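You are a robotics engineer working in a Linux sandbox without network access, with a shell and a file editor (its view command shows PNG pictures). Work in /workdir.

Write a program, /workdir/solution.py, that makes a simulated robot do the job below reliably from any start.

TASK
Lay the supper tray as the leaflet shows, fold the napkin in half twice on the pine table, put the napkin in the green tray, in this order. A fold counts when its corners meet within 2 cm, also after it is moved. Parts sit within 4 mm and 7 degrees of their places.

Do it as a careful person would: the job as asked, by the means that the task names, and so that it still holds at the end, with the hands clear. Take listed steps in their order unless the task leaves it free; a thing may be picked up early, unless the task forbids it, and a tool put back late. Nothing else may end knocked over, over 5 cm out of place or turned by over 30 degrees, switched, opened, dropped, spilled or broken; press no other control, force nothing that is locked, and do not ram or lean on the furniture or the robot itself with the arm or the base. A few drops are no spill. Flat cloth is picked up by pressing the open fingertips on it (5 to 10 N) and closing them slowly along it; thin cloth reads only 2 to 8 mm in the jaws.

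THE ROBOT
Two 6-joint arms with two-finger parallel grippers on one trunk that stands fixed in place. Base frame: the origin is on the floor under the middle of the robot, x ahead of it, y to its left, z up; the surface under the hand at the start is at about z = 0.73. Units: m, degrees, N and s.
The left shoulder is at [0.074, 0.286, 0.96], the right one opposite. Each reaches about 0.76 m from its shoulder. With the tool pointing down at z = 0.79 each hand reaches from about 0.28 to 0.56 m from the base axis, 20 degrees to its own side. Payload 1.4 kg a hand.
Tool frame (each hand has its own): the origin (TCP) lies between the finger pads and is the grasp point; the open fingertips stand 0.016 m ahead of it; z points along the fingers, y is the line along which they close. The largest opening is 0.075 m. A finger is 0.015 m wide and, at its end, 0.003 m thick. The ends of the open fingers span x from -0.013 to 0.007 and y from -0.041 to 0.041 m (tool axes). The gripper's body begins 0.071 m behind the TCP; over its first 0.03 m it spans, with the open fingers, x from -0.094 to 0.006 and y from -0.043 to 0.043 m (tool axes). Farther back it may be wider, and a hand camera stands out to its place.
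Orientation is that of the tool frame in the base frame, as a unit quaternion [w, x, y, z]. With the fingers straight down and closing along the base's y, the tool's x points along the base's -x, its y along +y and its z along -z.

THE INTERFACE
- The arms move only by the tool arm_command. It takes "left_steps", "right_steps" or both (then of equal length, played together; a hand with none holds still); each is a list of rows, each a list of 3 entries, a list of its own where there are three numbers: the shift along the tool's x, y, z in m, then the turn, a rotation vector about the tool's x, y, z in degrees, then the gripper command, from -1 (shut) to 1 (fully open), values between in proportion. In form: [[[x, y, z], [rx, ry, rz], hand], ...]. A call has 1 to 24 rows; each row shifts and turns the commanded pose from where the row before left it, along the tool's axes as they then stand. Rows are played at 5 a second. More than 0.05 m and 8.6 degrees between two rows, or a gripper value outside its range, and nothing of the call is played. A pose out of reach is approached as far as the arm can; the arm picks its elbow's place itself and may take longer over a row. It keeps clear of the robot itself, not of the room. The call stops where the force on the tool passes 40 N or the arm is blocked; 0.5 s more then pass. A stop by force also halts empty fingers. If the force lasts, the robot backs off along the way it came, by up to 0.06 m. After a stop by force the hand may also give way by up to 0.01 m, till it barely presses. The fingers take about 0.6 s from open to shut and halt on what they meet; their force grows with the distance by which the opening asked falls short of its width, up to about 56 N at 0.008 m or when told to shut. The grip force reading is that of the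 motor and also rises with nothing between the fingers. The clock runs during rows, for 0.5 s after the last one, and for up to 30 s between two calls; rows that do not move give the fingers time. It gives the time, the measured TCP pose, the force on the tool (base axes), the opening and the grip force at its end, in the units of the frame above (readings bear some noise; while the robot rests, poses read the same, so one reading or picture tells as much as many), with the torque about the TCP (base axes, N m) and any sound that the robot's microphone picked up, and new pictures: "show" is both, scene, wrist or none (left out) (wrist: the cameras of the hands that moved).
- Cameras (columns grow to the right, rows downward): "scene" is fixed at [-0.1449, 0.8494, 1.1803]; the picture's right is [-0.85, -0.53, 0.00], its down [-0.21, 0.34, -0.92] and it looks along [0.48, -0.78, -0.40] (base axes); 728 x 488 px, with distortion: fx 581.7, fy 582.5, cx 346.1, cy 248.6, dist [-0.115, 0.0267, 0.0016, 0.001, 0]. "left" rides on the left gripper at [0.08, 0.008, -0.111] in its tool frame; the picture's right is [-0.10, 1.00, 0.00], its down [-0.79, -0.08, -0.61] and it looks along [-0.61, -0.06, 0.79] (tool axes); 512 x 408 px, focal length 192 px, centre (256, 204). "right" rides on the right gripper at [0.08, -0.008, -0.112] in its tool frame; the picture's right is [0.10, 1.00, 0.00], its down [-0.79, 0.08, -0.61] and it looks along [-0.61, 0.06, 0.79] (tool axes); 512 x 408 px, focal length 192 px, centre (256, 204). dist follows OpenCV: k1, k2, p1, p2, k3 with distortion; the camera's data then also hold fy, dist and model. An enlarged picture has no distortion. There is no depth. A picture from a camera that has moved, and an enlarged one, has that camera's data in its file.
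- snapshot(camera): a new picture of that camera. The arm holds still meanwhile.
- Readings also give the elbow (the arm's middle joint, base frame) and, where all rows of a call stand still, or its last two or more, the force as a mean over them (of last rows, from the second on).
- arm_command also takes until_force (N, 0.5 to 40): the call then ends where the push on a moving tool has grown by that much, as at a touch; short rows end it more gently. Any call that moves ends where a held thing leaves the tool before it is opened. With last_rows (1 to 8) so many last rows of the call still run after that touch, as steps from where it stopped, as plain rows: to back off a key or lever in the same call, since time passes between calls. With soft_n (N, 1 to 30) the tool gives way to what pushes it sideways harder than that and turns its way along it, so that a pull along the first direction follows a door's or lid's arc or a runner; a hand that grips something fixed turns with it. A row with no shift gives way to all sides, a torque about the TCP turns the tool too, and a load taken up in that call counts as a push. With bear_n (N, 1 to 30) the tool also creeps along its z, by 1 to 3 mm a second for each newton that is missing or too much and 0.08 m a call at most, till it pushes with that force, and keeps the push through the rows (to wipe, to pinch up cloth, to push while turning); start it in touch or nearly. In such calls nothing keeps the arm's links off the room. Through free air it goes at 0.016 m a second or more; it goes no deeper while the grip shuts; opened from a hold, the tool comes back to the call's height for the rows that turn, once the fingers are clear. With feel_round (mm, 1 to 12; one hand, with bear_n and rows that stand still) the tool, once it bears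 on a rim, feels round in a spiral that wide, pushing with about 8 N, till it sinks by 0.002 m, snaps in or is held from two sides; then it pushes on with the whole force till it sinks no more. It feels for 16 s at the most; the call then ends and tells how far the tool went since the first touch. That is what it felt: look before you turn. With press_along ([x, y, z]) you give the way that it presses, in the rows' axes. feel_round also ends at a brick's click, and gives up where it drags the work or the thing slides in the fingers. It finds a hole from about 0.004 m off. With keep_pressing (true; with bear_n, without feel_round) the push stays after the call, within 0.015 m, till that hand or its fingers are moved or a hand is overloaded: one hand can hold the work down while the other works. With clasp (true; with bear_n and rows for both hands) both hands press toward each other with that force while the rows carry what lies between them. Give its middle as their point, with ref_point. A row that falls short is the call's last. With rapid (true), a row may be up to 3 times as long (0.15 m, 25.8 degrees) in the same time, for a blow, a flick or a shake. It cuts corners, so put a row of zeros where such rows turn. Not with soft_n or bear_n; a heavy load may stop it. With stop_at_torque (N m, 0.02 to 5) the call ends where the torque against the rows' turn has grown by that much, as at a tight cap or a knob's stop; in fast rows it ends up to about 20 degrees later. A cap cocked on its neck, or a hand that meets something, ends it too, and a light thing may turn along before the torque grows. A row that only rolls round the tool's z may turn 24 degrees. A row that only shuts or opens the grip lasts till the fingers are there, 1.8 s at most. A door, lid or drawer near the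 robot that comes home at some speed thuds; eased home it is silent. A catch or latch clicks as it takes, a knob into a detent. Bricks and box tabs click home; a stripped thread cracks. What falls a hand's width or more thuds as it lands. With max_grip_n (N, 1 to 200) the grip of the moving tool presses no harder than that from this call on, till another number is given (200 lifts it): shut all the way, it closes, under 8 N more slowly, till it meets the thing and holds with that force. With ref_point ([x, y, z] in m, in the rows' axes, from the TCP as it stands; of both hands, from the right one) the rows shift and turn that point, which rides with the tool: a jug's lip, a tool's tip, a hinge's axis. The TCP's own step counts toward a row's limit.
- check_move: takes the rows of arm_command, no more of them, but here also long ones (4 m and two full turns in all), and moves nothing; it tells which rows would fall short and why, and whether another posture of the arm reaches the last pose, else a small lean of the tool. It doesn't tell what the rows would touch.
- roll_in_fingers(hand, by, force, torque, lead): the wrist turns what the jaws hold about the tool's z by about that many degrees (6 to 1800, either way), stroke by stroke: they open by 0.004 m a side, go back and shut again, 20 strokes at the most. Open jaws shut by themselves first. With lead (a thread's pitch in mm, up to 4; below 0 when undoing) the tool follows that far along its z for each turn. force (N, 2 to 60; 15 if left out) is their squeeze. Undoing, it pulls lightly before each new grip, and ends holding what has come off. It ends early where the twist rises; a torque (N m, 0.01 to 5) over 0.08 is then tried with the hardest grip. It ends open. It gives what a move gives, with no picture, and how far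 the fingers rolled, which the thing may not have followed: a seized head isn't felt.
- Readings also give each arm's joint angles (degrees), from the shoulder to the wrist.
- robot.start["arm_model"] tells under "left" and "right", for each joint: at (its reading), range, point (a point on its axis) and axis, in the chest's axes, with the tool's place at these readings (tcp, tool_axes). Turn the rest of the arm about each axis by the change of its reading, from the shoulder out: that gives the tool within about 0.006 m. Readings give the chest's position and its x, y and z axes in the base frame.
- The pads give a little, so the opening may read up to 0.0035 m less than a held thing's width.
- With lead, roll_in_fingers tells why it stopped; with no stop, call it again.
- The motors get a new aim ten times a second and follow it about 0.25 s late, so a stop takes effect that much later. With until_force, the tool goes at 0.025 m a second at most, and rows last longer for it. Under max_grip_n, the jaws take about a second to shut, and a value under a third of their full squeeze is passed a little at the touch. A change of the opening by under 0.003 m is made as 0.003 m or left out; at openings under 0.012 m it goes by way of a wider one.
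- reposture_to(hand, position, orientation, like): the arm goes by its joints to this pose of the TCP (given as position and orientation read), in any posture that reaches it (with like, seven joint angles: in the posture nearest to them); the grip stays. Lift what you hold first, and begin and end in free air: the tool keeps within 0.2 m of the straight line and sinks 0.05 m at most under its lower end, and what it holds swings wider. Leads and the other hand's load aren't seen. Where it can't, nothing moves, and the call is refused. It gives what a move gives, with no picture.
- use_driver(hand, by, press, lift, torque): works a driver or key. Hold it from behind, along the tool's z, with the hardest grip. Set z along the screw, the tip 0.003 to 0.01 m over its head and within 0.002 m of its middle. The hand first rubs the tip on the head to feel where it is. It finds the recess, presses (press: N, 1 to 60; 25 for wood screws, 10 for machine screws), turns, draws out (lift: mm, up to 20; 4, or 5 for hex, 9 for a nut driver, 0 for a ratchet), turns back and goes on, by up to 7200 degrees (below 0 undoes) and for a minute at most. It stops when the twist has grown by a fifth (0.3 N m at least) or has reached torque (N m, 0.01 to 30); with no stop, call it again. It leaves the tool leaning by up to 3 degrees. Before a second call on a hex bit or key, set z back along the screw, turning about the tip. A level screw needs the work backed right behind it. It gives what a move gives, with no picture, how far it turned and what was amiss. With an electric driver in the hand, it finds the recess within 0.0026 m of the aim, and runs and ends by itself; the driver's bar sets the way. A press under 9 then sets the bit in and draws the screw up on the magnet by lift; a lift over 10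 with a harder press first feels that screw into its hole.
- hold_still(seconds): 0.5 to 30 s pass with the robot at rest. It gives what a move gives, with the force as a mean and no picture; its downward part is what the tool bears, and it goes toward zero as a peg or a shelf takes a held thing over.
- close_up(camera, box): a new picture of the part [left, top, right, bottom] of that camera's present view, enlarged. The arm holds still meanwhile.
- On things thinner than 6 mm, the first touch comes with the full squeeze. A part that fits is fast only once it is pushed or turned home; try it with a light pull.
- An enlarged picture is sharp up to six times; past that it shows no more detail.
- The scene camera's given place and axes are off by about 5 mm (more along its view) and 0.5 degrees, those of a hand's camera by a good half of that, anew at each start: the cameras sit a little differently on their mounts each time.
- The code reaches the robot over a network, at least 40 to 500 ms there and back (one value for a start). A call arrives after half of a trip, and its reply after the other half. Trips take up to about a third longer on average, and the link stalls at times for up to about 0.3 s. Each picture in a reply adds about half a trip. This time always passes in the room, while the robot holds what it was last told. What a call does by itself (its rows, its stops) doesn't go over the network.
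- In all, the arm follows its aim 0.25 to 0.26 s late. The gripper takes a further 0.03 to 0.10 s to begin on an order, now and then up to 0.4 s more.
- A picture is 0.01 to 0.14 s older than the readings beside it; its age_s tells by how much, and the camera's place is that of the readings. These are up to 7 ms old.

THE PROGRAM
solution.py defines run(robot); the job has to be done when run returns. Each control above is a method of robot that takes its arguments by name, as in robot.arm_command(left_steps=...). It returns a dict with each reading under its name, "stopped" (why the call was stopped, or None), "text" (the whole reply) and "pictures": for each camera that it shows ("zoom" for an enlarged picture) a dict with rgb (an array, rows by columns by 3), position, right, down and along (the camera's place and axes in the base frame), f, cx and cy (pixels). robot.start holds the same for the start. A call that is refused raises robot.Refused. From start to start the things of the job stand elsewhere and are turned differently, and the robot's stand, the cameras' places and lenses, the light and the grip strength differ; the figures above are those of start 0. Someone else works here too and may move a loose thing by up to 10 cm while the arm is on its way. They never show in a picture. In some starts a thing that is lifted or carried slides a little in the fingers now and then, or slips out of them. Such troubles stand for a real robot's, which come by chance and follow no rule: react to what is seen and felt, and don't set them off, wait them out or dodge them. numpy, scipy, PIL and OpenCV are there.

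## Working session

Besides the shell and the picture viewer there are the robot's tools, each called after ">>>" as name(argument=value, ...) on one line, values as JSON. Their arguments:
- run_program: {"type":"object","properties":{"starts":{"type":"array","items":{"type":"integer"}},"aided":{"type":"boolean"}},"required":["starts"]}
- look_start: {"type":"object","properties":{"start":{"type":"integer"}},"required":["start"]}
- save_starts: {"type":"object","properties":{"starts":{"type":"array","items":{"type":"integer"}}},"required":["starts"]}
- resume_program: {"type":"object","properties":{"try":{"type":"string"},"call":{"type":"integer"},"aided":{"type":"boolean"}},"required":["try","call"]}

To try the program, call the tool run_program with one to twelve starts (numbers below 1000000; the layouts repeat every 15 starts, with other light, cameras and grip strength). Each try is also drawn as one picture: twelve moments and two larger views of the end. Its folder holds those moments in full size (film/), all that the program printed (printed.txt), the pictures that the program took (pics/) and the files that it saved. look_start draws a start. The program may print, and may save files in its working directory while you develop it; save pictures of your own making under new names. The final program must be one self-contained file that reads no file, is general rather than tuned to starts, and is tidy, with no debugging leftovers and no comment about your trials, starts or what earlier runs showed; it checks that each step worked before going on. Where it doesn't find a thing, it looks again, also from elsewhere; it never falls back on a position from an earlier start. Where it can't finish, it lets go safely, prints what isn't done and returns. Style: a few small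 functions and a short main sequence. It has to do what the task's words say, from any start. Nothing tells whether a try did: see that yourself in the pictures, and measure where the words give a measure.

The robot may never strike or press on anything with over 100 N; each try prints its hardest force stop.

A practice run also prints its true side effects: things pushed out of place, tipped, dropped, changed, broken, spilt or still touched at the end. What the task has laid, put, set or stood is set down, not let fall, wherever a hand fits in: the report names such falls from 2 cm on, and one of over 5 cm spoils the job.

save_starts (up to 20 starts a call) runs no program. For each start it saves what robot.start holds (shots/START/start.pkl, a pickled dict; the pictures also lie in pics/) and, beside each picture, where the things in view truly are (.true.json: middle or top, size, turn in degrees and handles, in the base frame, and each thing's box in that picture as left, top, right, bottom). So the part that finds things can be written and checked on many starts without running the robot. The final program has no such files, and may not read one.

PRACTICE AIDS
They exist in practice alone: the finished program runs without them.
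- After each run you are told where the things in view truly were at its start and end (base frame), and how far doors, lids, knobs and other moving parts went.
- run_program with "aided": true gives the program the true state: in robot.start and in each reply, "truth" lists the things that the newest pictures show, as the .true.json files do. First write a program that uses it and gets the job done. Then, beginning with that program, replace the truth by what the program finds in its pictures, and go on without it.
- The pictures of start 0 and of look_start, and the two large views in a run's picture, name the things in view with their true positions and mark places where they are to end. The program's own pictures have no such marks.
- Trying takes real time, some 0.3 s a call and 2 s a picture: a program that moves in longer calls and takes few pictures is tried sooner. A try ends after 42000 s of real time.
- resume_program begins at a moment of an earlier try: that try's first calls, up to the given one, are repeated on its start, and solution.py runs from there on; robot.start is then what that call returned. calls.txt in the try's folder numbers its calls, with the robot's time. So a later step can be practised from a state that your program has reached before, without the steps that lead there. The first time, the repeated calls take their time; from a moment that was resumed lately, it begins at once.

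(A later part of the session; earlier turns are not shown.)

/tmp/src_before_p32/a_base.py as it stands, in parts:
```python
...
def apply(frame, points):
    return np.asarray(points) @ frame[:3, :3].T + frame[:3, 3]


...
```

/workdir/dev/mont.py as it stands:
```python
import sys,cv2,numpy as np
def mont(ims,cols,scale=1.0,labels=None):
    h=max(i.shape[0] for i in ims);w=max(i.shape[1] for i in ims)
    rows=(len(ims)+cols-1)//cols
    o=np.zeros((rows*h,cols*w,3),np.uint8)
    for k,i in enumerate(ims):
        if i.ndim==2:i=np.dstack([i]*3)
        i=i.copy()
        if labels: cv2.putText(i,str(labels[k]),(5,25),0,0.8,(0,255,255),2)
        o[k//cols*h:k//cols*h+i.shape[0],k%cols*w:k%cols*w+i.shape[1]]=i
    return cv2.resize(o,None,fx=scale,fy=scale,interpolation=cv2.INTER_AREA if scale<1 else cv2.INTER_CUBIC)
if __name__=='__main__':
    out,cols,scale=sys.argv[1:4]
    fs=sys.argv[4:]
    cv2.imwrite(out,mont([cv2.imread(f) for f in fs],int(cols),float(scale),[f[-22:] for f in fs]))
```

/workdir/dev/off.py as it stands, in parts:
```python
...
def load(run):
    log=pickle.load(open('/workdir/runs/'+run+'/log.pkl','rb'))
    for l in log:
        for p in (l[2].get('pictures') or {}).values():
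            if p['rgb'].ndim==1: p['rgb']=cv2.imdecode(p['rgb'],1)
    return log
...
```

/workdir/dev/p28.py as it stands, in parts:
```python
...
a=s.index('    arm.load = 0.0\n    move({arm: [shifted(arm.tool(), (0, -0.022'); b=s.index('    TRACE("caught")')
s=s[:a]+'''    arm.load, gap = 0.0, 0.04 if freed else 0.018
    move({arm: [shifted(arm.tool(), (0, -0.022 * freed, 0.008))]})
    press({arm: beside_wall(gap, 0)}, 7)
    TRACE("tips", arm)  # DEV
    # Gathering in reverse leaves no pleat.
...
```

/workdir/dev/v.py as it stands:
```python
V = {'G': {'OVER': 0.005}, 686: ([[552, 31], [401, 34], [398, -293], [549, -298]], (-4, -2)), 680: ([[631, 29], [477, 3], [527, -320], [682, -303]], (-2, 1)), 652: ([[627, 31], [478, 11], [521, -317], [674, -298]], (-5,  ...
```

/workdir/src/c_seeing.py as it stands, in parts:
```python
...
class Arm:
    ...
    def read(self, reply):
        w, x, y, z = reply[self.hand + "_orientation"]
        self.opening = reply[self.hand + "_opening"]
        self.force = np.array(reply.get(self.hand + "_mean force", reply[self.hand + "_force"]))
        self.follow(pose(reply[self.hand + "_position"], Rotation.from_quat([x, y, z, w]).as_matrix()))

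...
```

View /workdir/dev/m1.jpg

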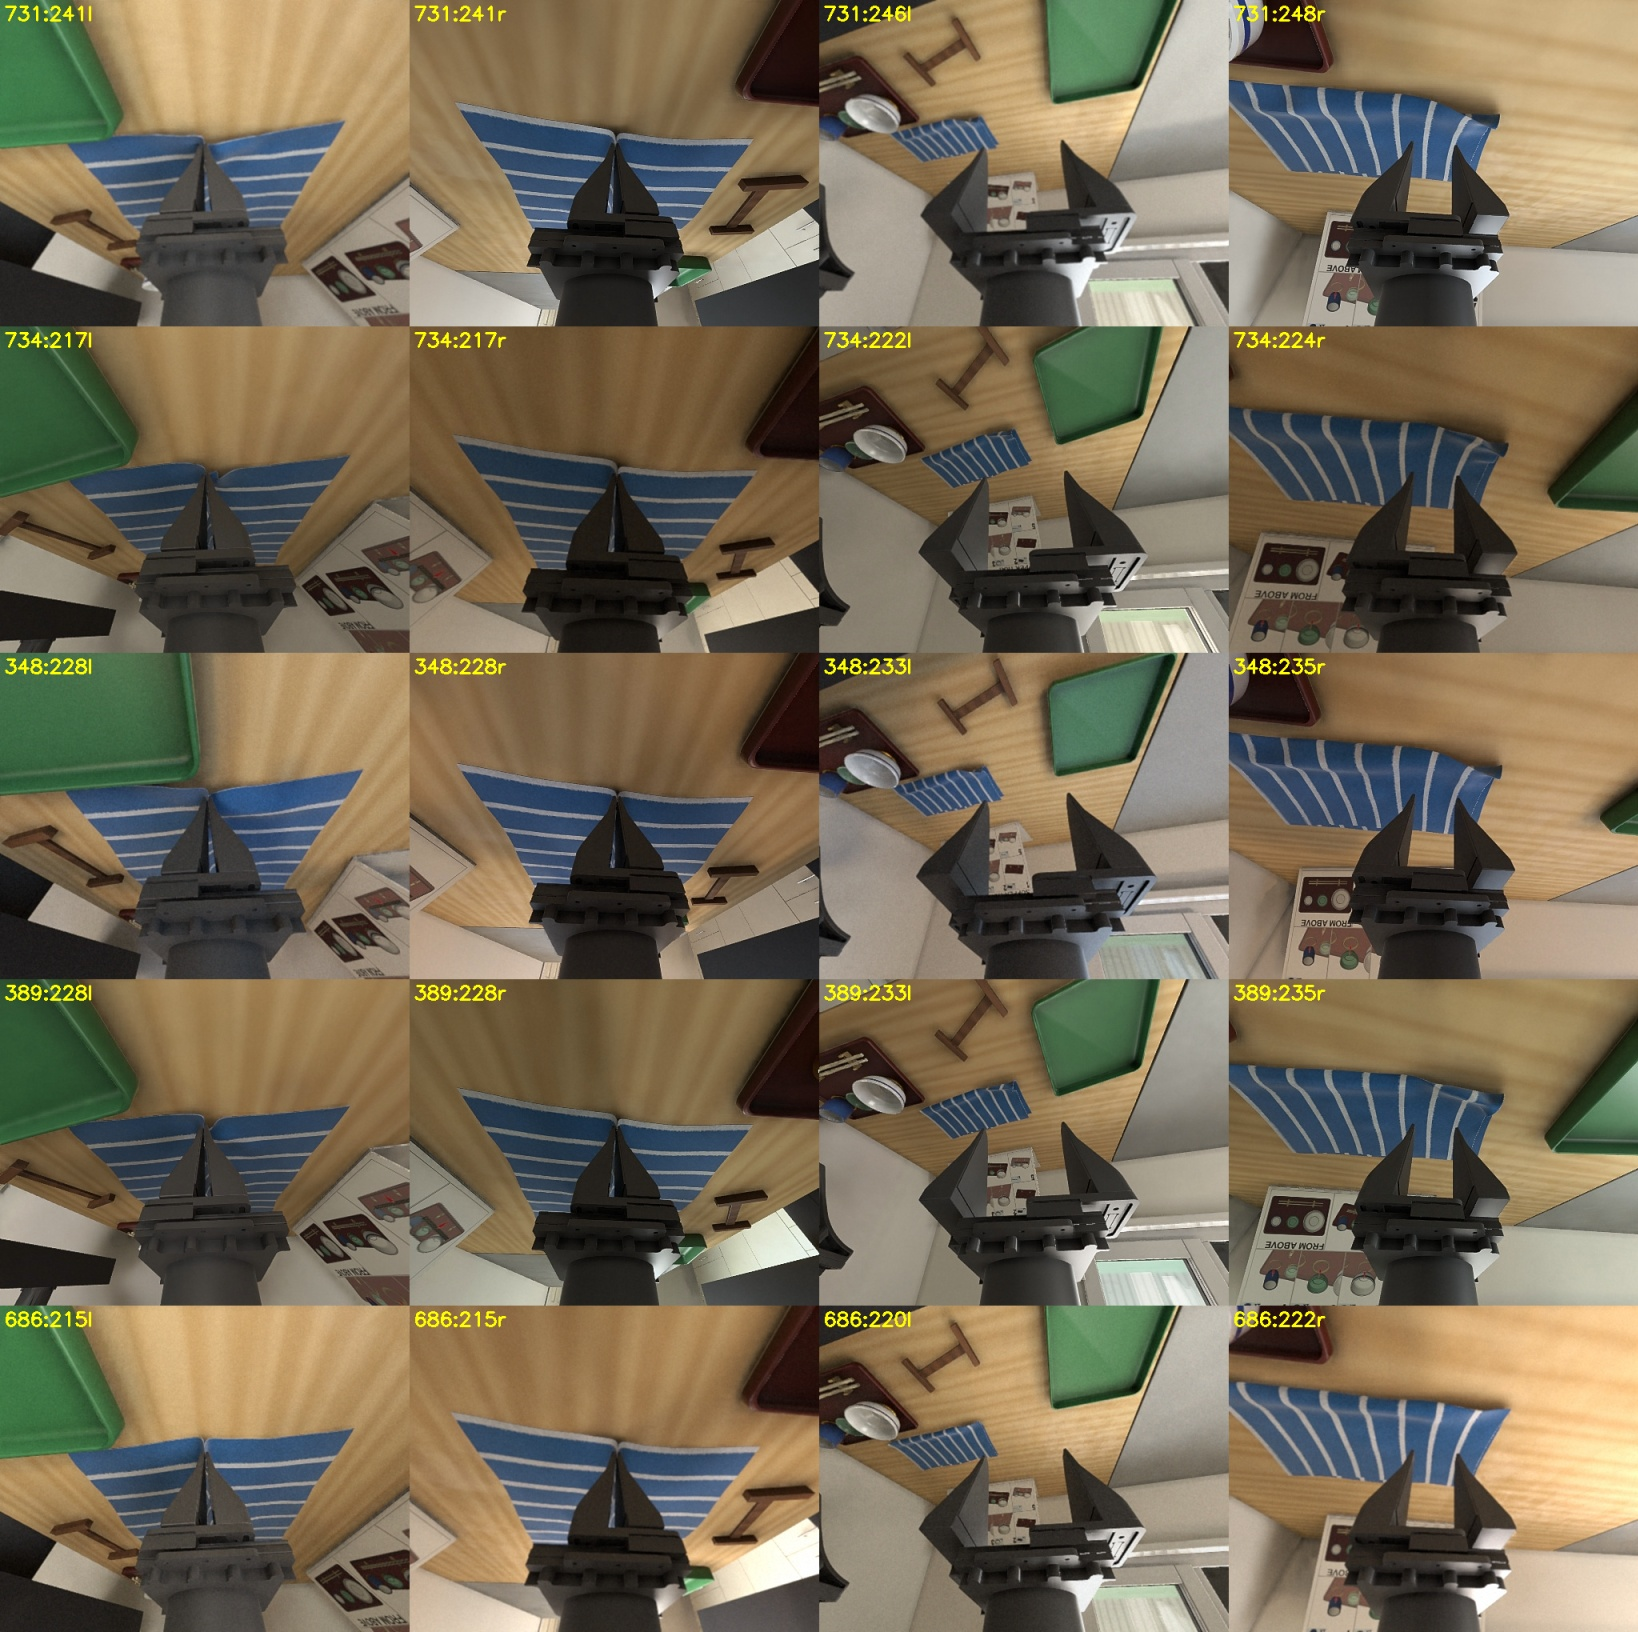

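```bash
cd /workdir/dev; cat > t173.py <<'E'
import glob,re,itertools,numpy as np,os,pickle,cv2
from mont import mont
np.set_printoptions(linewidth=220,suppress=True,precision=1)
rows=[]
for f in sorted(glob.glob('/workdir/runs/*_start*/out.txt')):
    run=int(f.split('/')[-2][:3]); s=int(f.split('start')[1].split('/')[0])
    if run<89: continue
    t=open(f,errors='ignore').read()
    if 'napkin FOLD1' not in t or 'napkin pinched' not in t: continue
    j=t.index('napkin FOLD1'); i=t.rindex('napkin pinched',0,j); k=t.rindex('napkin seen',0,i)
    g=lambda key,at:(lambda m:(np.array(eval(m[0]))*1e3,float(m[1])*1e3-730))(re.findall(r'napkin %s (\[\[.*\]\]) (\S+)'%key,t[at:])[0])
    c0,_=g('seen',k); ga,gz=g('gathered',k); p,pz=g('pinched',i); a,az=g('FOLD1',j)
    def ax(c):
        y=(c[1]+c[2]-c[0]-c[3])[:2]; y/=np.linalg.norm(y); return np.array([[y[1],-y[0]],y])
    M=ax(a); L=(a[2]-a[1])[:2]@M.T; M0=ax(c0)
    S=[list(map(int,x)) for x in re.findall(r'side left (-?\d+) (-?\d+)',t[k:j])]
    fl=lambda x:np.array(x.split(),float)
    dp=fl(re.findall(r'drift press \[(.*?)\]',t[k:i])[-1])[:2]@M0.T; de=fl(re.findall(r'drift ease \[(.*?)\]',t[k:i])[-1])[:2]@M0.T
    H=re.findall(r'HELD \[(.*?),',t[k:i])[-1]
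    n=int(re.findall(r'\n#(\d+) t=',t[:i])[-1])
    pic=None
    try:
        im=pickle.load(open(f[:-7]+'log.pkl','rb'))[n][2]['pictures']['left']['rgb']; pic=cv2.imdecode(im,1)[130:230,176:336,::-1]
    except Exception: pass
    rows.append(dict(run=run,s=s,L=L,az=az,gz=gz,pz=pz,S=S,dp=dp,de=de,H=H,mg=((ga-c0)[[1,2],:2]@M0.T).ravel(),mp=((p-c0)[[1,2],:2]@M0.T).ravel(),pic=pic,len0=np.linalg.norm(c0[1]-c0[2]),tries=t[:j].count('napkin gathered')))
pickle.dump(rows,open('/tmp/r173.pkl','wb'))
rows.sort(key=lambda r:r['L'][0]-r['L'][1])
for r in rows[:24]+rows[50:60]: print(r['run'],r['s'],'L%d'%(r['s']%15),np.round(r['L']),'z %.0f %.0f %.0f'%(r['gz'],r['pz'],r['az']),'len %.0f'%r['len0'],r['S'],'dp',r['dp'],'de',r['de'],r['H'],np.round(r['mg']),np.round(r['mp']),r['tries'])
for nm,R in (('bad',[r for r in rows if r['L'][0]-r['L'][1]<-20]),('good',[r for r in rows if r['L'][0]-r['L'][1]>=-20])):
    for k in ('dp','de','mg','mp'): print(nm,len(R),k,np.mean([r[k] for r in R],0),np.std([r[k] for r in R],0))
    print(np.mean([r['S'][0]+r['S'][-1] for r in R],0))
R=[r for r in rows[:16]+rows[40:100:4] if r['pic'] is not None]
cv2.imwrite('m1.jpg',mont([cv2.resize(r['pic'],None,fx=2,fy=2,interpolation=cv2.INTER_CUBIC) for r in R],5,1.0,['%d %s'%(r['s'],np.round(r['L']).astype(int)) for r in R]))
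E
python3 t173.py
```

```text
115 400 L10 [-40.  30.] z 16 19 27 len 315 [[-164, 161], [-86, 145]] dp [-1.9 -1.6] de [-1.8 -1.9] 1.5 [-16.  -1.  18.   2.] [-10.  -3.  29.   9.] 1
105 422 L2 [-44.  20.] z 17 29 27 len 320 [[-166, 156], [-132, 137]] dp [ 1.6 -1.4] de [-1.9 -1.4] 1.9 [-15.  -2.  20.   4.] [-27.   2.  30.   6.] 1
122 655 L10 [-35.  24.] z 20 21 15 len 312 [[-162, 156], [-81, 148]] dp [-1.2 -0.7] de [-2.7 -4.8] 1.7 [-11.  -3.  17.  -2.] [ -4. -10.  22.   3.] 1
125 677 L2 [-26.  17.] z 21 26 18 len 317 [[-167, 157], [-148, 143]] dp [0.4 1.3] de [-1.9  1.9] 1.9 [-14.   3.  16.  -1.] [-21.   3.  11.  -0.] 1
98 348 L3 [-16.  17.] z 16 25 29 len 321 [[-164, 158], [-143, 143]] dp [-0.1 -1.4] de [-1. -1.] 1.8 [-18.   3.  17.   1.] [-20.   7.  18.   9.] 1
99 389 L14 [-17.  15.] z 16 18 29 len 320 [[-166, 162], [-146, 144]] dp [ 2.4 -0.3] de [-0.3 -0. ] 1.8 [-18.   4.  14.   1.] [-16.  -4.  20.   3.] 1
135 731 L11 [-15.  15.] z 16 23 29 len 322 [[-166, 158], [-143, 137]] dp [ 1.8 -0.5] de [-0.9 -1.4] 1.7 [-18.   3.  13.   0.] [-20.   1.  20.   5.] 1
106 422 L2 [-19.   8.] z 19 23 27 len 316 [[-164, 153], [-148, 140]] dp [0.5 0.2] de [-2.6  1.3] 1.9 [-22.   2.  11.   1.] [-17.  -2.  14.   1.] 3
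135 734 L14 [-12.  15.] z 16 19 29 len 320 [[-167, 163], [-147, 139]] dp [1.7 1. ] de [-0.9  1.5] 1.6 [-19.   2.  15.   1.] [-25.  -2.  16.   3.] 1
98 379 L4 [-14.  11.] z 16 24 16 len 317 [[-166, 158], [-114, 145]] dp [-1.9 -1.8] de [-2.  -0.5] 1.9 [-15.   1.  15.   1.] [-21.   1.  51.  12.] 1
98 347 L2 [-14.   8.] z 22 22 28 len 321 [[-166, 157], [-147, 140]] dp [2.8 0.8] de [-0.6  1.7] 1.8 [-12.   0.  12.   2.] [-19.  -2.  17.   3.] 1
122 662 L2 [-13.   5.] z 18 20 16 len 320 [[-166, 156], [-148, 141]] dp [3.1 3.8] de [0.2 4. ] 1.9 [-17.   3.  12.   3.] [-16.  -0.  18.   4.] 1
122 654 L9 [-10.   8.] z 16 22 15 len 308 [[-163, 155], [-146, 141]] dp [0.6 1. ] de [-0.2  0.8] 1.8 [-13.  -0.  11.   3.] [-13.  -0.  14.   2.] 1
98 362 L2 [-6. 10.] z 18 20 15 len 317 [[-164, 157], [-147, 141]] dp [0.8 0.1] de [-0.9  0.2] 1.7 [-15.   7.  13.  -0.] [-18.   7.  14.  -4.] 1
100 406 L1 [-6.  9.] z 16 22 31 len 321 [[-163, 159], [-147, 140]] dp [-1.7 -0.1] de [-2.4  0.6] 1.8 [-18.   4.  17.   2.] [-21.   7.  16.   2.] 1
133 714 L9 [-6.  9.] z 16 25 15 len 320 [[-164, 160], [-146, 143]] dp [-0.9 -0.1] de [-1.2  0.9] 1.7 [-18.  -1.  14.   2.] [-21.  -3.  14.   3.] 1
98 355 L10 [-9.  7.] z 20 21 15 len 320 [[-168, 158], [-73, 140]] dp [-1.7 -1.3] de [-4.7 -5.2] 1.7 [-19.   2.  14.   3.] [-20.  -0.  14.   3.] 2
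115 409 L4 [-9.  6.] z 16 20 15 len 308 [[-161, 155], [-150, 143]] dp [0.3 2.4] de [-1.3  2.3] 1.9 [-19.   3.  13.   3.] [-16.   1.  11.  -3.] 2
98 349 L4 [-10.   5.] z 16 20 14 len 316 [[-172, 160], [-155, 144]] dp [ 1.2 -2.1] de [-1.6 -0.8] 1.9 [-17.   2.  11.  -1.] [-19.  -1.  15.   2.] 1
99 384 L9 [-6.  9.] z 16 19 15 len 321 [[-166, 162], [-144, 144]] dp [1.9 1. ] de [0.7 0. ] 1.8 [-16.   0.  16.   1.] [-13.  -5.  21.   3.] 1
98 350 L5 [-6.  9.] z 16 20 16 len 323 [[-164, 157], [-144, 138]] dp [-0.1  1.5] de [-0.9  0.5] 1.7 [-19.   1.  16.   2.] [-23.   1.  15.   2.] 1
122 647 L2 [-10.   5.] z 19 22 16 len 320 [[-168, 155], [-149, 143]] dp [1.5 3.3] de [-0.7  3.7] 1.7 [-18.   2.  12.   0.] [-17.  -3.  18.   2.] 2
105 440 L5 [-7.  7.] z 16 16 16 len 323 [[-165, 157], [-144, 140]] dp [-1.   2.5] de [-3.8  1.9] 1.5 [-16.   0.  12.  -0.] [-24.  -0.  12.  -0.] 1
89 346 L1 [-6.  8.] z 16 20 13 len 320 [[-165, 157], [-144, 145]] dp [-0.5 -1. ] de [-2.3 -0.4] 1.8 [-17.   3.  14.  -2.] [-22.   2.  12.  -2.] 1
106 457 L7 [-5.  6.] z 16 17 14 len 320 [[-166, 158], [-147, 145]] dp [-1.2 -0.6] de [-3.8 -0.1] 1.7 [-14.  -0.  13.  -1.] [-22.   3.  13.   0.] 1
99 386 L11 [-4.  7.] z 16 18 14 len 318 [[-164, 156], [-144, 144]] dp [-1.3  2.6] de [-1.7  2.5] 1.9 [-14.  -0.  15.   0.] [-18.  -1.  14.   0.] 1
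126 677 L2 [-4.  6.] z 19 19 15 len 319 [[-167, 155], [-146, 142]] dp [0.5 2.6] de [-2.7  2.4] 1.9 [-16.   1.  12.   0.] [-20.   1.  13.  -2.] 1
89 342 L12 [-2.  9.] z 16 22 15 len 319 [[-165, 157], [-147, 143]] dp [ 1.  -0.2] de [-1.  -0.4] 1.9 [-17.   2.  12.  -1.] [-19.  -2.  12.  -0.] 1
115 427 L7 [-4.  7.] z 16 19 16 len 319 [[-165, 157], [-147, 145]] dp [0.1 1.2] de [-1.6  1.4] 1.8 [-16.   1.  15.   0.] [-18.  -0.  14.   0.] 1
89 336 L6 [-2.  8.] z 21 25 15 len 312 [[-165, 149], [-49, 144]] dp [4.  3.2] de [0.4 2.2] 1.8 [-11.   1.  10.  -2.] [-17.   0.   9.  -4.] 1
127 422 L2 [-6.  5.] z 16 17 16 len 320 [[-166, 155], [-147, 142]] dp [-0.  3.] de [-1.5  3. ] 1.7 [-18.   1.  15.   3.] [-21.   0.  13.   2.] 1
106 459 L9 [-2.  8.] z 16 19 15 len 314 [[-162, 158], [-144, 141]] dp [-1.2  2.3] de [-0.9  0.7] 1.8 [-10.  -2.  17.   1.] [-17.  -2.  14.  -1.] 1
122 653 L8 [-2.  8.] z 16 18 14 len 322 [[-164, 158], [-146, 142]] dp [-0.3 -0.2] de [-3.2  0.5] 1.8 [-17.   1.  12.  -1.] [-22.   0.  13.  -0.] 1
100 403 L13 [-3.  7.] z 16 18 14 len 321 [[-163, 157], [-149, 142]] dp [-0.8 -1.4] de [-2.7 -1. ] 1.9 [-17.   1.  14.  -1.] [-20.  -1.  14.   0.] 1
bad 11 dp [ 0.6 -0.4] [1.6 1.1]
bad 11 de [-1.5 -0.4] [0.8 1.9]
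bad 11 mg [-16.2   0.9  15.3   0.9] [3.1 2.3 2.4 1.3]
bad 11 mp [-18.2  -0.8  22.5   5.1] [ 6.2  4.3 10.4  3.5]
[-165.3  158.1 -130.5  141.9]
good 104 dp [-0.1  0.4] [1.4 1.9]
good 104 de [-1.8  0.3] [1.2 1.8]
good 104 mg [-15.8   0.5  13.5   0.8] [2.  1.6 2.5 3.4]
good 104 mp [-20.1  -0.3  13.2   0.1] [3.3 2.2 2.4 3.3]
[-165.3  157.2 -137.4  142.1]
```

View /workdir/dev/m1.jpg

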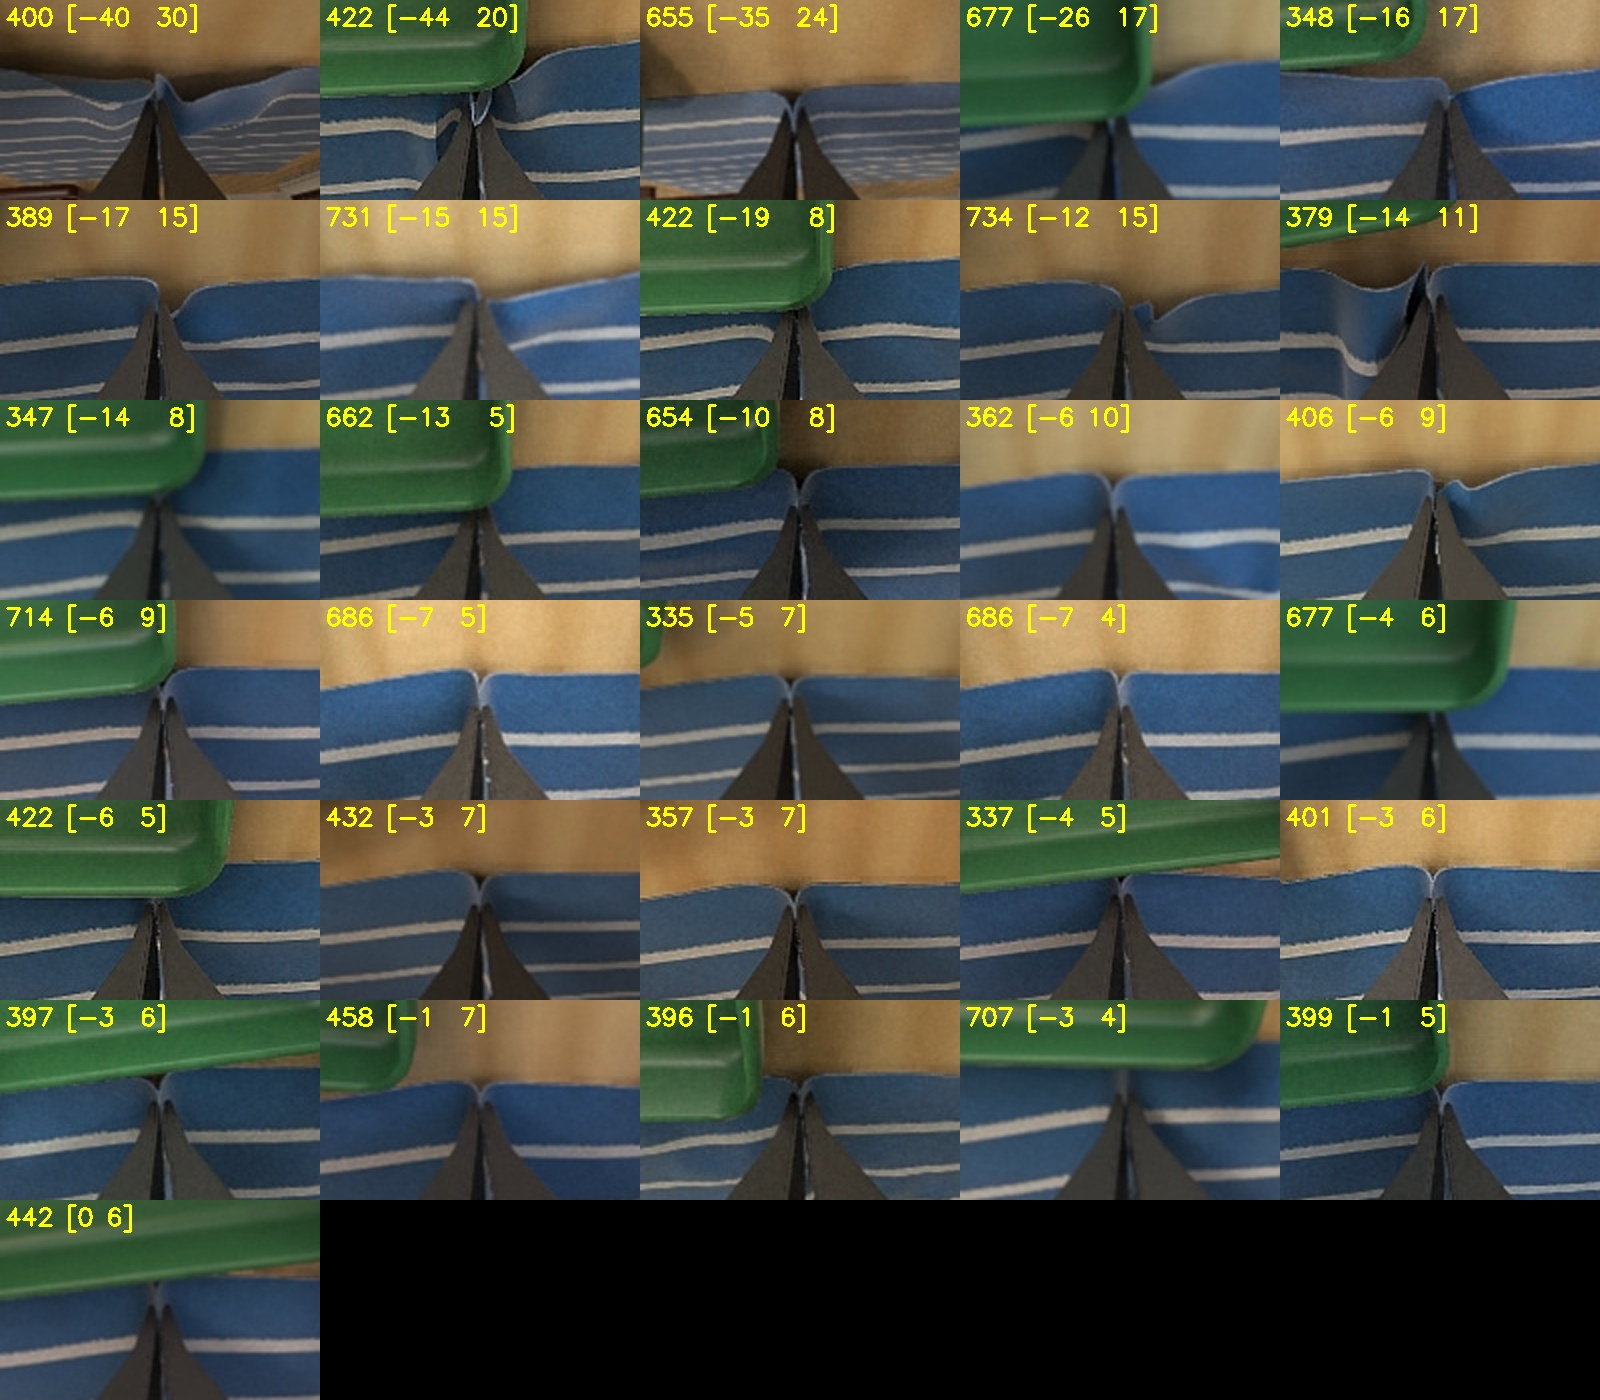

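```bash
cd /workdir/dev; cat lib0.py | head -60; cat > t174.py <<'E'
import glob,re,numpy as np,pickle
np.set_printoptions(linewidth=220,suppress=True,precision=1)
rows=pickle.load(open('/tmp/r173.pkl','rb'))
for r in rows:
    t=open('/workdir/runs/%03d_start%d/out.txt'%(r['run'],r['s']),errors='ignore').read()
    j=t.index('napkin FOLD1'); i=t.rindex('napkin pinched',0,j); k=t.rindex('napkin gathered',0,i)
    m=re.findall(r'HELD \[(.*?)\] \[(.*?),',t[k:i])[-1]; r['h']=float(m[1])
    r['steer']=re.findall(r'steer \[(.*?)\]',t[k:i])
    q=t.rindex('side left',0,k); r['idx']=re.findall(r'reaching left (\d+)',t[q:k])[-1]
    r['F']=re.findall(r'l6 \[.*?\] F\[(.*?)\]',t[q:k])[-1]
    r['G']=re.findall(r'l3 \[.*?\] F\[.*?\] o=\S+ g=(\d+)',t[k:i])
bad=lambda r:(r['L'][0]-r['L'][1]<-20) or r['az']>24
for nm,R in (('bad',[r for r in rows if bad(r)]),('good',[r for r in rows if not bad(r)])):
    print(nm,len(R),'h',np.mean([r['h'] for r in R]),np.std([r['h'] for r in R]),'steered',np.mean([bool(r['steer']) for r in R]))
    for r in R[:16 if nm=='bad' else 0]: print('  ',r['run'],r['s'],r['s']%15,r['h'],r['steer'],r['idx'],r['F'],r['G'],r['dp'],r['de'],r['S'])
for lo,hi in ((0,7.5),(7.5,8.5),(8.5,9.5),(9.5,10.5),(10.5,11.5),(11.5,20)):
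    R=[r for r in rows if lo<=r['h']<hi]; print(lo,hi,len(R),sum(map(bad,R)))
import collections
print(collections.Counter((r['idx'],bad(r)) for r in rows))
E
python3 t174.py
```

```text
import numpy as np, cv2, pickle, time
from scipy.spatial.transform import Rotation as Rot
DOWN=np.diag([-1.,1,-1])
def ori(yaw=0,tilt=0,roll=0):
    return Rot.from_euler('ZY',[yaw,-tilt],degrees=True).as_matrix()@DOWN@Rot.from_euler('z',roll,degrees=True).as_matrix()
def quat(q): return Rot.from_quat([q[1],q[2],q[3],q[0]]).as_matrix()
def proj(c,p):
    d=np.array(p)-c['position']
    x,y,z=d@c['right'],d@c['down'],d@c['along']
    x=x/z;y=y/z
    if 'dist' in c:
        k1,k2,p1,p2,k3=c['dist'];r=x*x+y*y;s=1+k1*r+k2*r*r
        x,y=x*s+2*p1*x*y+p2*(r+2*x*x),y*s+p1*(r+2*y*y)+2*p2*x*y
    return np.stack([c['f']*x+c['cx'],c.get('fy',c['f'])*y+c['cy']],-1)
class Rec:
    def __init__(s,robot):
        s.r=robot; s.start=robot.start; s.Refused=robot.Refused; s.log=[('start',{},robot.start)]; s.last=dict(robot.start)
    def __getattr__(s,n):
        def f(**k):
            r=getattr(s.r,n)(**k); s.log.append((n,k,r)); s.last.update(r); return r
        return f
    def save(s): pickle.dump(s.log,open('log.pkl','wb'))
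class Mover:
    def __init__(s,robot):
        s.r=robot; s.cmd={h:s.pose(h) for h in('left','right')}; s.g={h:min(1,robot.start[h+'_opening']/0.0375-1) for h in('left','right')}
    def pose(s,h): return np.array(s.r.last[h+'_position']),quat(s.r.last[h+'_orientation'])
    def go(s,step=0.03,turn=7,n=1,rest=1,verbose=True,**kw):
        T={h:kw.pop(h) for h in('left','right') if h in kw}
        for h,t in T.items():
            p,R=s.cmd[h]
            n=max(n,int(np.ceil(np.linalg.norm(t[0]-p)/step)),int(np.ceil(np.degrees(Rot.from_matrix(R.T@t[1]).magnitude())/turn)))
        rows={}
        for h,t in T.items():
            p,R=s.cmd[h]; rv=Rot.from_matrix(R.T@t[1]).as_rotvec()/n; d=(t[0]-p)/n; g=t[2] if len(t)>2 else s.g[h]
            rr=[]
            for i in range(n):
                rr.append([(R.T@d).tolist(),np.degrees(rv).tolist(),float(s.g[h]+(g-s.g[h])*(i+1)/n)]); R=R@Rot.from_rotvec(rv).as_matrix()
            rows[h]=rr+[[[0,0,0],[0,0,0],float(g)]]*rest; s.cmd[h]=(np.array(t[0],float),t[1]); s.g[h]=g
        N=n+rest
        for i in range(0,N,24):
            k=dict(kw)
            if i+24<N: k.pop('show',None)
            r=s.r.arm_command(**{h+'_steps':v[i:i+24] for h,v in rows.items()},**k)
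            if r['stopped']: print('STOP',r['stopped']); break
        if verbose:
          for h in T:
            p,R=s.pose(h)
            print('%d t=%.1f'%(len(s.r.log)-1,r['t']),h[0],np.round(s.cmd[h][0],3),'err',np.round((p-s.cmd[h][0])*1000,1),np.round(Rot.from_matrix(R@s.cmd[h][1].T).as_rotvec(degrees=True),1),'F',r[h+'_force'],'o',r[h+'_opening'],r[h+'_grip_force'])
        return r
def run(robot):
    rec=Rec(robot); t0=time.time()
    try: main(rec,Mover(rec))
    finally: rec.save(); print('wall',time.time()-t0)
bad 14 h 11.457142857142856 1.8668974590075853 steered 1.0
   98 347 2 12.2 [' 0.5 -0.6  0.8'] 0 -0.4, 0.0, 10.8 ['58'] [2.8 0.8] [-0.6  1.7] [[-166, 157], [-147, 140]]
   98 348 3 13.9 [' 0.4 -0.5  1.6'] 0 -0.3, 0.6, 8.4 ['59'] [-0.1 -1.4] [-1. -1.] [[-164, 158], [-143, 143]]
   98 379 4 9.6 [' 0.1  1.2 -2.4'] 0 -0.5, 0.7, 9.1 ['51'] [-1.9 -1.8] [-2.  -0.5] [[-166, 158], [-114, 145]]
   99 389 14 12.7 [' 0.3 -1.   2.6'] 1 -1.5, 0.6, 7.7 ['54'] [ 2.4 -0.3] [-0.3 -0. ] [[-166, 162], [-146, 144]]
   100 406 1 12.7 [' 1.3 -0.9  1.2'] 0 -2.2, 0.3, 10.5 ['60'] [-1.7 -0.1] [-2.4  0.6] [[-163, 159], [-147, 140]]
   105 422 2 11.9 [' 0.7 -0.1  0.9'] 0 -1.2, 0.1, 9.2 ['58'] [ 1.6 -1.4] [-1.9 -1.4] [[-166, 156], [-132, 137]]
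   106 422 2 11.7 [' 0.1 -0.2  0.3'] 0 -1.4, 1.1, 9.4 ['51'] [0.5 0.2] [-2.6  1.3] [[-164, 153], [-148, 140]]
   115 400 10 12.1 ['-1.7  2.4 -1.8'] 7 0.1, -0.3, 10.1 ['58'] [-1.9 -1.6] [-1.8 -1.9] [[-164, 161], [-86, 145]]
   122 655 10 6.7 ['-2.   1.3 -1.4'] 7 -2.7, 0.3, 12.0 ['58'] [-1.2 -0.7] [-2.7 -4.8] [[-162, 156], [-81, 148]]
   122 658 13 13.3 ['0.2 0.4 1.1'] 0 0.0, -0.9, 8.5 ['56'] [-1.5  1.5] [-2.7  1.9] [[-165, 155], [-146, 140]]
   122 664 4 8.6 ['-0.5  0.5 -1.1'] 1 1.9, -0.2, 9.2 ['46'] [ 3.1 -0.7] [-1.8 -0. ] [[-168, 158], [-152, 141]]
   125 677 2 11.0 [' 0.   0.6 -0.1'] 0 -0.2, -0.9, 10.7 ['58'] [0.4 1.3] [-1.9  1.9] [[-167, 157], [-148, 143]]
   135 731 11 11.8 [' 1.4 -0.3  2.5'] 0 -0.2, -0.6, 9.7 ['46'] [ 1.8 -0.5] [-0.9 -1.4] [[-166, 158], [-143, 137]]
   135 734 14 12.2 ['-0.8  0.2 -0.6'] 1 -0.6, 0.2, 10.1 ['54'] [1.7 1. ] [-0.9  1.5] [[-167, 163], [-147, 139]]
good 101 h 10.553465346534653 1.7214755561387725 steered 0.9306930693069307
0 7.5 4 1
7.5 8.5 11 0
8.5 9.5 9 1
9.5 10.5 25 1
10.5 11.5 27 1
11.5 20 39 10
Counter({('0', False): 57, ('3', False): 14, ('6', False): 11, ('1', False): 10, ('0', np.True_): 9, ('2', False): 5, ('7', False): 3, ('1', np.True_): 3, ('7', np.True_): 2, ('5', False): 1})
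```

```bash
cd /workdir/dev; cat >> t174.py <<'E'
print()
for r in rows:
    t=open('/workdir/runs/%03d_start%d/out.txt'%(r['run'],r['s']),errors='ignore').read()
    j=t.index('napkin FOLD1'); i=t.rindex('napkin pinched',0,j); k=t.rindex('napkin gathered',0,i)
    log=pickle.load(open('/workdir/runs/%03d_start%d/log.pkl'%(r['run'],r['s']),'rb'))
    n=[int(x) for x in re.findall(r'\n#(\d+) t=',t[k:i])]
    from scipy.spatial.transform import Rotation as Rot
    def tz(e,h):
        q=e[2][h+'_orientation']; return (np.array(e[2][h+'_position'])+Rot.from_quat([*q[1:],q[0]]).apply([0,0,.016]))*1e3
    r['seq']=np.array([tz(log[m],'left')-tz(log[n[0]-1],'left') for m in (n[0],n[-2],n[-1])])
    r['seqr']=np.array([tz(log[m],'right')-tz(log[n[0]-1],'right') for m in (n[0],n[-2],n[-1])])
    r['op']=[log[m][2]['left_opening']*1e3 for m in (n[0]-1,n[-2])]
pickle.dump(rows,open('/tmp/r174.pkl','wb'))
for nm,R in (('bad',[r for r in rows if bad(r)]),('good',[r for r in rows if not bad(r)])):
    print(nm,np.mean([r['seq'] for r in R],0).ravel(),np.std([r['seq'] for r in R],0).ravel(),'right',np.mean([r['seqr'] for r in R],0)[:,2],np.std([r['seqr'] for r in R],0)[:,2],np.mean([r['op'] for r in R],0))
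    for r in R[:16]: print('  ',r['run'],r['s'],r['s']%15,r['h'],r['seq'].ravel(),r['op'])
E
python3 t174.py | tail -36; cat x.sh; cat e48.py | head -40; ls e3[0-9].py e4*.py; sed -n 1,60p e34.py
```

```text
10.5 11.5 27 1
11.5 20 39 10
Counter({('0', False): 57, ('3', False): 14, ('6', False): 11, ('1', False): 10, ('0', np.True_): 9, ('2', False): 5, ('7', False): 3, ('1', np.True_): 3, ('7', np.True_): 2, ('5', False): 1})

bad [0.1 0.1 5.4 0.1 0.3 7.7 0.7 0.2 9.9] [1.  0.6 1.9 1.5 0.7 1.7 1.4 1.1 2.1] right [ 6.   8.4 10.1] [2.7 1.1 1.8] [17.2 17.5]
   98 347 2 12.2 [ 0.1  0.9  4.2  0.6  0.2  8.2  1.1  0.7 10.5] [18.0, 18.0]
   98 348 3 13.9 [-1.6  1.3  4.6 -1.1  0.7  9.3 -0.2  0.8 12.6] [18.2, 17.8]
   98 379 4 9.6 [-1.9 -0.3  3.8 -1.8  0.9  5.  -1.8  0.9  8. ] [17.0, 16.7]
   99 389 14 12.7 [ 1.9  0.1 10.4  2.2 -0.9 10.2  2.6 -0.6 11.3] [17.6, 17.4]
   100 406 1 12.7 [-0.4  0.4  3.5  1.  -0.5  9.   1.  -0.9 11.5] [17.2, 16.9]
   105 422 2 11.9 [ 1.2  0.2  5.6  1.9  0.1  8.7  1.8  0.6 10.7] [17.8, 17.8]
   106 422 2 11.7 [-0.1 -0.5  6.6  0.1 -0.7  8.2  0.6 -1.  10.6] [15.6, 18.5]
   115 400 10 12.1 [-0.5 -1.1  2.9 -2.4  1.4  5.1 -0.9 -0.3  9.8] [18.3, 18.0]
   122 655 10 6.7 [-0.3 -0.3  3.3 -2.5  1.1  5.2 -2.   3.4  4.3] [18.0, 18.0]
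   122 658 13 13.3 [ 0.4  0.7  6.2  0.6  1.   9.1  1.3  0.9 12.3] [16.2, 19.2]
   122 664 4 8.6 [0.7 0.2 5.9 0.1 0.8 6.6 0.5 0.1 7.4] [16.299999999999997, 16.2]
   125 677 2 11.0 [ 0.4 -0.3  4.4  0.4  0.3  7.2  1.1 -0.7  9.3] [17.0, 16.7]
   135 731 11 11.8 [ 1.   0.2  7.3  2.4 -0.1  9.6  2.6 -0.   9.8] [16.7, 16.5]
   135 734 14 12.2 [ 1.1 -0.4  6.4  0.2 -0.2  6.2  2.2 -1.  10. ] [17.0, 16.8]
good [-0.1  0.5  5.2 -0.1  0.4  7.3  0.4  0.5  9. ] [1.3 1.1 1.9 1.5 1.1 1.4 1.4 1.  1.7] right [5.8 7.7 9.2] [2.1 1.3 1.8] [17.  17.6]
   89 335 5 10.7 [-1.4  1.5  3.2 -2.1 -0.7  7.  -0.8  0.2  9.3] [17.6, 17.6]
   89 336 6 13.6 [-1.2 -3.2  4.  -0.5 -3.7  8.3  0.6 -1.3 11.6] [15.9, 18.700000000000003]
   89 337 7 11.1 [-1.1  1.5  4.2 -0.2  1.1  7.9  0.3  1.   9.2] [17.2, 17.0]
   89 338 8 12.1 [-0.8  1.3  4.2  0.4  0.2  9.7  1.3  0.2 10.9] [16.9, 16.7]
   89 339 9 12.9 [-2.  -0.6  3.5 -2.4  0.2  5.9 -1.1 -0.7 11.1] [16.8, 16.8]
   89 340 10 10.0 [ 0.1 -1.   3.7  0.  -1.7  6.5  0.8  1.2  7.4] [16.8, 16.8]
   89 341 11 9.1 [ 0.6  0.2  6.   0.  -0.6  6.1 -0.6  0.3  7.5] [17.3, 17.2]
   89 342 12 10.5 [-0.7  0.9  4.9 -0.5  0.7  6.2 -0.1  0.8  8.4] [18.5, 18.3]
   89 343 13 10.2 [-0.8  1.8  6.1 -1.2  2.   7.2 -0.9  2.2  9. ] [16.0, 19.2]
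   89 344 14 11.2 [-1.1  0.6  6.1 -0.8  0.3  6.9  0.7 -0.8  9. ] [17.3, 17.0]
   89 345 0 9.6 [-1.6  1.9  3.7 -0.7  1.3  7.2 -0.9  1.4  7.4] [15.9, 18.599999999999998]
   89 346 1 9.5 [ 0.2  0.2  3.6 -0.8  0.7  7.2 -1.8  1.3  8.6] [16.400000000000002, 16.2]
   98 349 4 8.6 [ 2.7 -0.6 10.5  2.9 -0.5  9.5  1.8 -0.7  6.8] [16.6, 16.299999999999997]
   98 350 5 12.8 [ 0.5  1.6  1.6 -1.8  1.   4.4  0.3  0.6 10.8] [18.4, 19.0]
   98 351 6 11.2 [-1.3 -2.1  2.4 -3.3 -1.2  5.3 -2.6 -1.5  9.1] [17.0, 17.0]
   98 353 8 9.9 [1.5 0.8 8.5 1.3 1.  8.2 1.6 0.8 9. ] [16.1, 19.0]
#!/bin/bash
# x.sh exp.py 'V-dict' states...
echo "V = $2" > /workdir/dev/v.py; e=$1; shift; shift; python3 /workdir/dev/build.py $e+v.py "$@"
def main(r):
    arms, k = resume(r); left, right = arms; right.asked = 0.0
    corners = np.c_[A(V[k][0]) / 1e3, [TABLE] * 4]
    strip = frame_of(corners, SQUARE * (0.48, 1, 0) * NAPKIN / 2)
    G = globals(); G.update(V.get('G', {}))
    def scoop(arm, end):
        axes = reaching(arm, [apply(end, (0, -0.02, height)) for height in (0, HOVER)], [end[:3, :3] @ pointing(0, tilt) for tilt in range(20, 36, 2)], 0.052)
        end = end @ pose((*(A(V[k][1]) / 1e3), 0)); TRACE('tips', arm); TRACE('napkin', 'pressed'); TRACE('napkin', 'scooped')
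        return axes, end
    old = G['find_folded'], G['crease']
    G.update(find_folded=lambda *a: strip, crease=lambda *a: None, scoop_end=scoop)
    fold_along(arms)
    G.update(find_folded=old[0], crease=old[1])
    put_away(arms)
e30.py
e31.py
e32.py
e33.py
e34.py
e35.py
e36.py
e37.py
e38.py
e39.py
e4.py
e40.py
e41.py
e42.py
e43.py
e44.py
e45.py
e46.py
e47.py
e48.py
def corners_now(r):
    return A(r.T['napkin']['own_corners'])[:, 0] * 1e3
def pinch_test(r, arms, frame, line, wide, off):
    force, inset = 9, 0.016
    sides = {arm: frame @ pose((line, arm.side * NAPKIN / 2, 0)) for arm in arms}
    targets = {arm: from_side(arm, frame, apply(sides[arm], (0, -arm.side * inset, CLOTH)), wide) for arm in arms}
    widths = {}; seen = {}
    for arm, view in hover(targets, wide).items():
        near, far, edge = side_of(view, sides[arm]); widths[arm] = far - near
        x = far - (NAPKIN / 2 - line) + 0.003 if line > 0.01 else near + (NAPKIN / 2 + line) if line < -0.01 else (near + far) / 2 + 0.0015
        seen[arm] = x
        targets[arm] = from_side(arm, frame, apply(sides[arm], (x + off, edge - arm.side * inset, CLOTH)), wide)
    c0 = corners_now(r)
    press(targets, force)
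    drift = {arm: (difference(targets[arm], arm.tool())[:3] + np.cross(difference(targets[arm], arm.tool())[3:], TIP * targets[arm][:3, 2])) @ frame[:3, 0] for arm in arms}
    for arm in arms: feel_height(arm, CLOTH)
    rub(targets, wide - 0.031)
    c1 = corners_now(r)
    ease_off(targets, 0.005, 0.011)
    reply = shut(arms, 0.009, show='wrist')
    c3 = corners_now(r)
    for arm, (f, n) in zip(arms, ((1, 2), (0, 3))):
        near, far, _ = side_of(look(arm, reply), pose(tip(arm) + arm.side * inset * frame[:3, 1], frame[:3, :3]))
        print('PINCH w %d off %d drift %.1f' % (round(wide * 1e3), round(off * 1e3), drift[arm] * 1e3), arm.hand[0], 'line', round(line * 1e3), 'o %.1f far %.0f near %.0f w %.0f' % (arm.opening * 1e3, (far - (NAPKIN / 2 - line)) * 1e3, (-near - (NAPKIN / 2 + line)) * 1e3, widths[arm] * 1e3), '| far %d %d near %d %d' % (c1[f] - c0[f], c3[f] - c1[f], c1[n] - c0[n], c3[n] - c1[n]))
    smooth(targets)
def main(r):
    estimate = Estimate(); arms = [Arm(r, hand, estimate) for hand in HANDS]; r.arms = arms
    survey(arms)
    expect_napkin(arms, sum(estimate.get(name)[:3] for name in TRAYS) / 2 + 0.12 * AHEAD)
    frame = spread_napkin(arms)
    k = ORDER[min(ORDER, key=lambda p: np.linalg.norm(np.subtract(p, r.T['green tray']['centre'][:2] + r.T['supper tray']['centre'][:2])))]
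    offs = [-7, 7, -5, 5, -9, 9]
    for i, line in enumerate((0, -0.0604, 0.0604)):
        try:
            pinch_test(r, arms, frame, line, (0.053, 0.058)[k % 2], offs[(k // 2 + 2 * i + i % 2) % 6] / 1e3)
        except Failed as e:
            print('PINCH failed', e); leave_cloth(arms)
ORDER={(0.486, 0.309, 0.333, -0.285): 0, (0.294, 0.297, 0.283, -0.285): 1, (0.363, 0.327, 0.283, -0.285): 2, (0.482, 0.301, 0.383, -0.285): 3, (0.354, 0.319, 0.283, -0.285): 4, (0.452, 0.296, 0.383, -0.285): 5, (0.296, 0.334, 0.283, -0.285): 6, (0.413, 0.203, 0.283, -0.385): 7, (0.353, 0.321, 0.283, -0.285): 8, (0.373, 0.207, 0.333, -0.385): 9, (0.368, 0.228, 0.333, -0.335): 10, (0.413, 0.197, 0.383, -0.385): 11}
```

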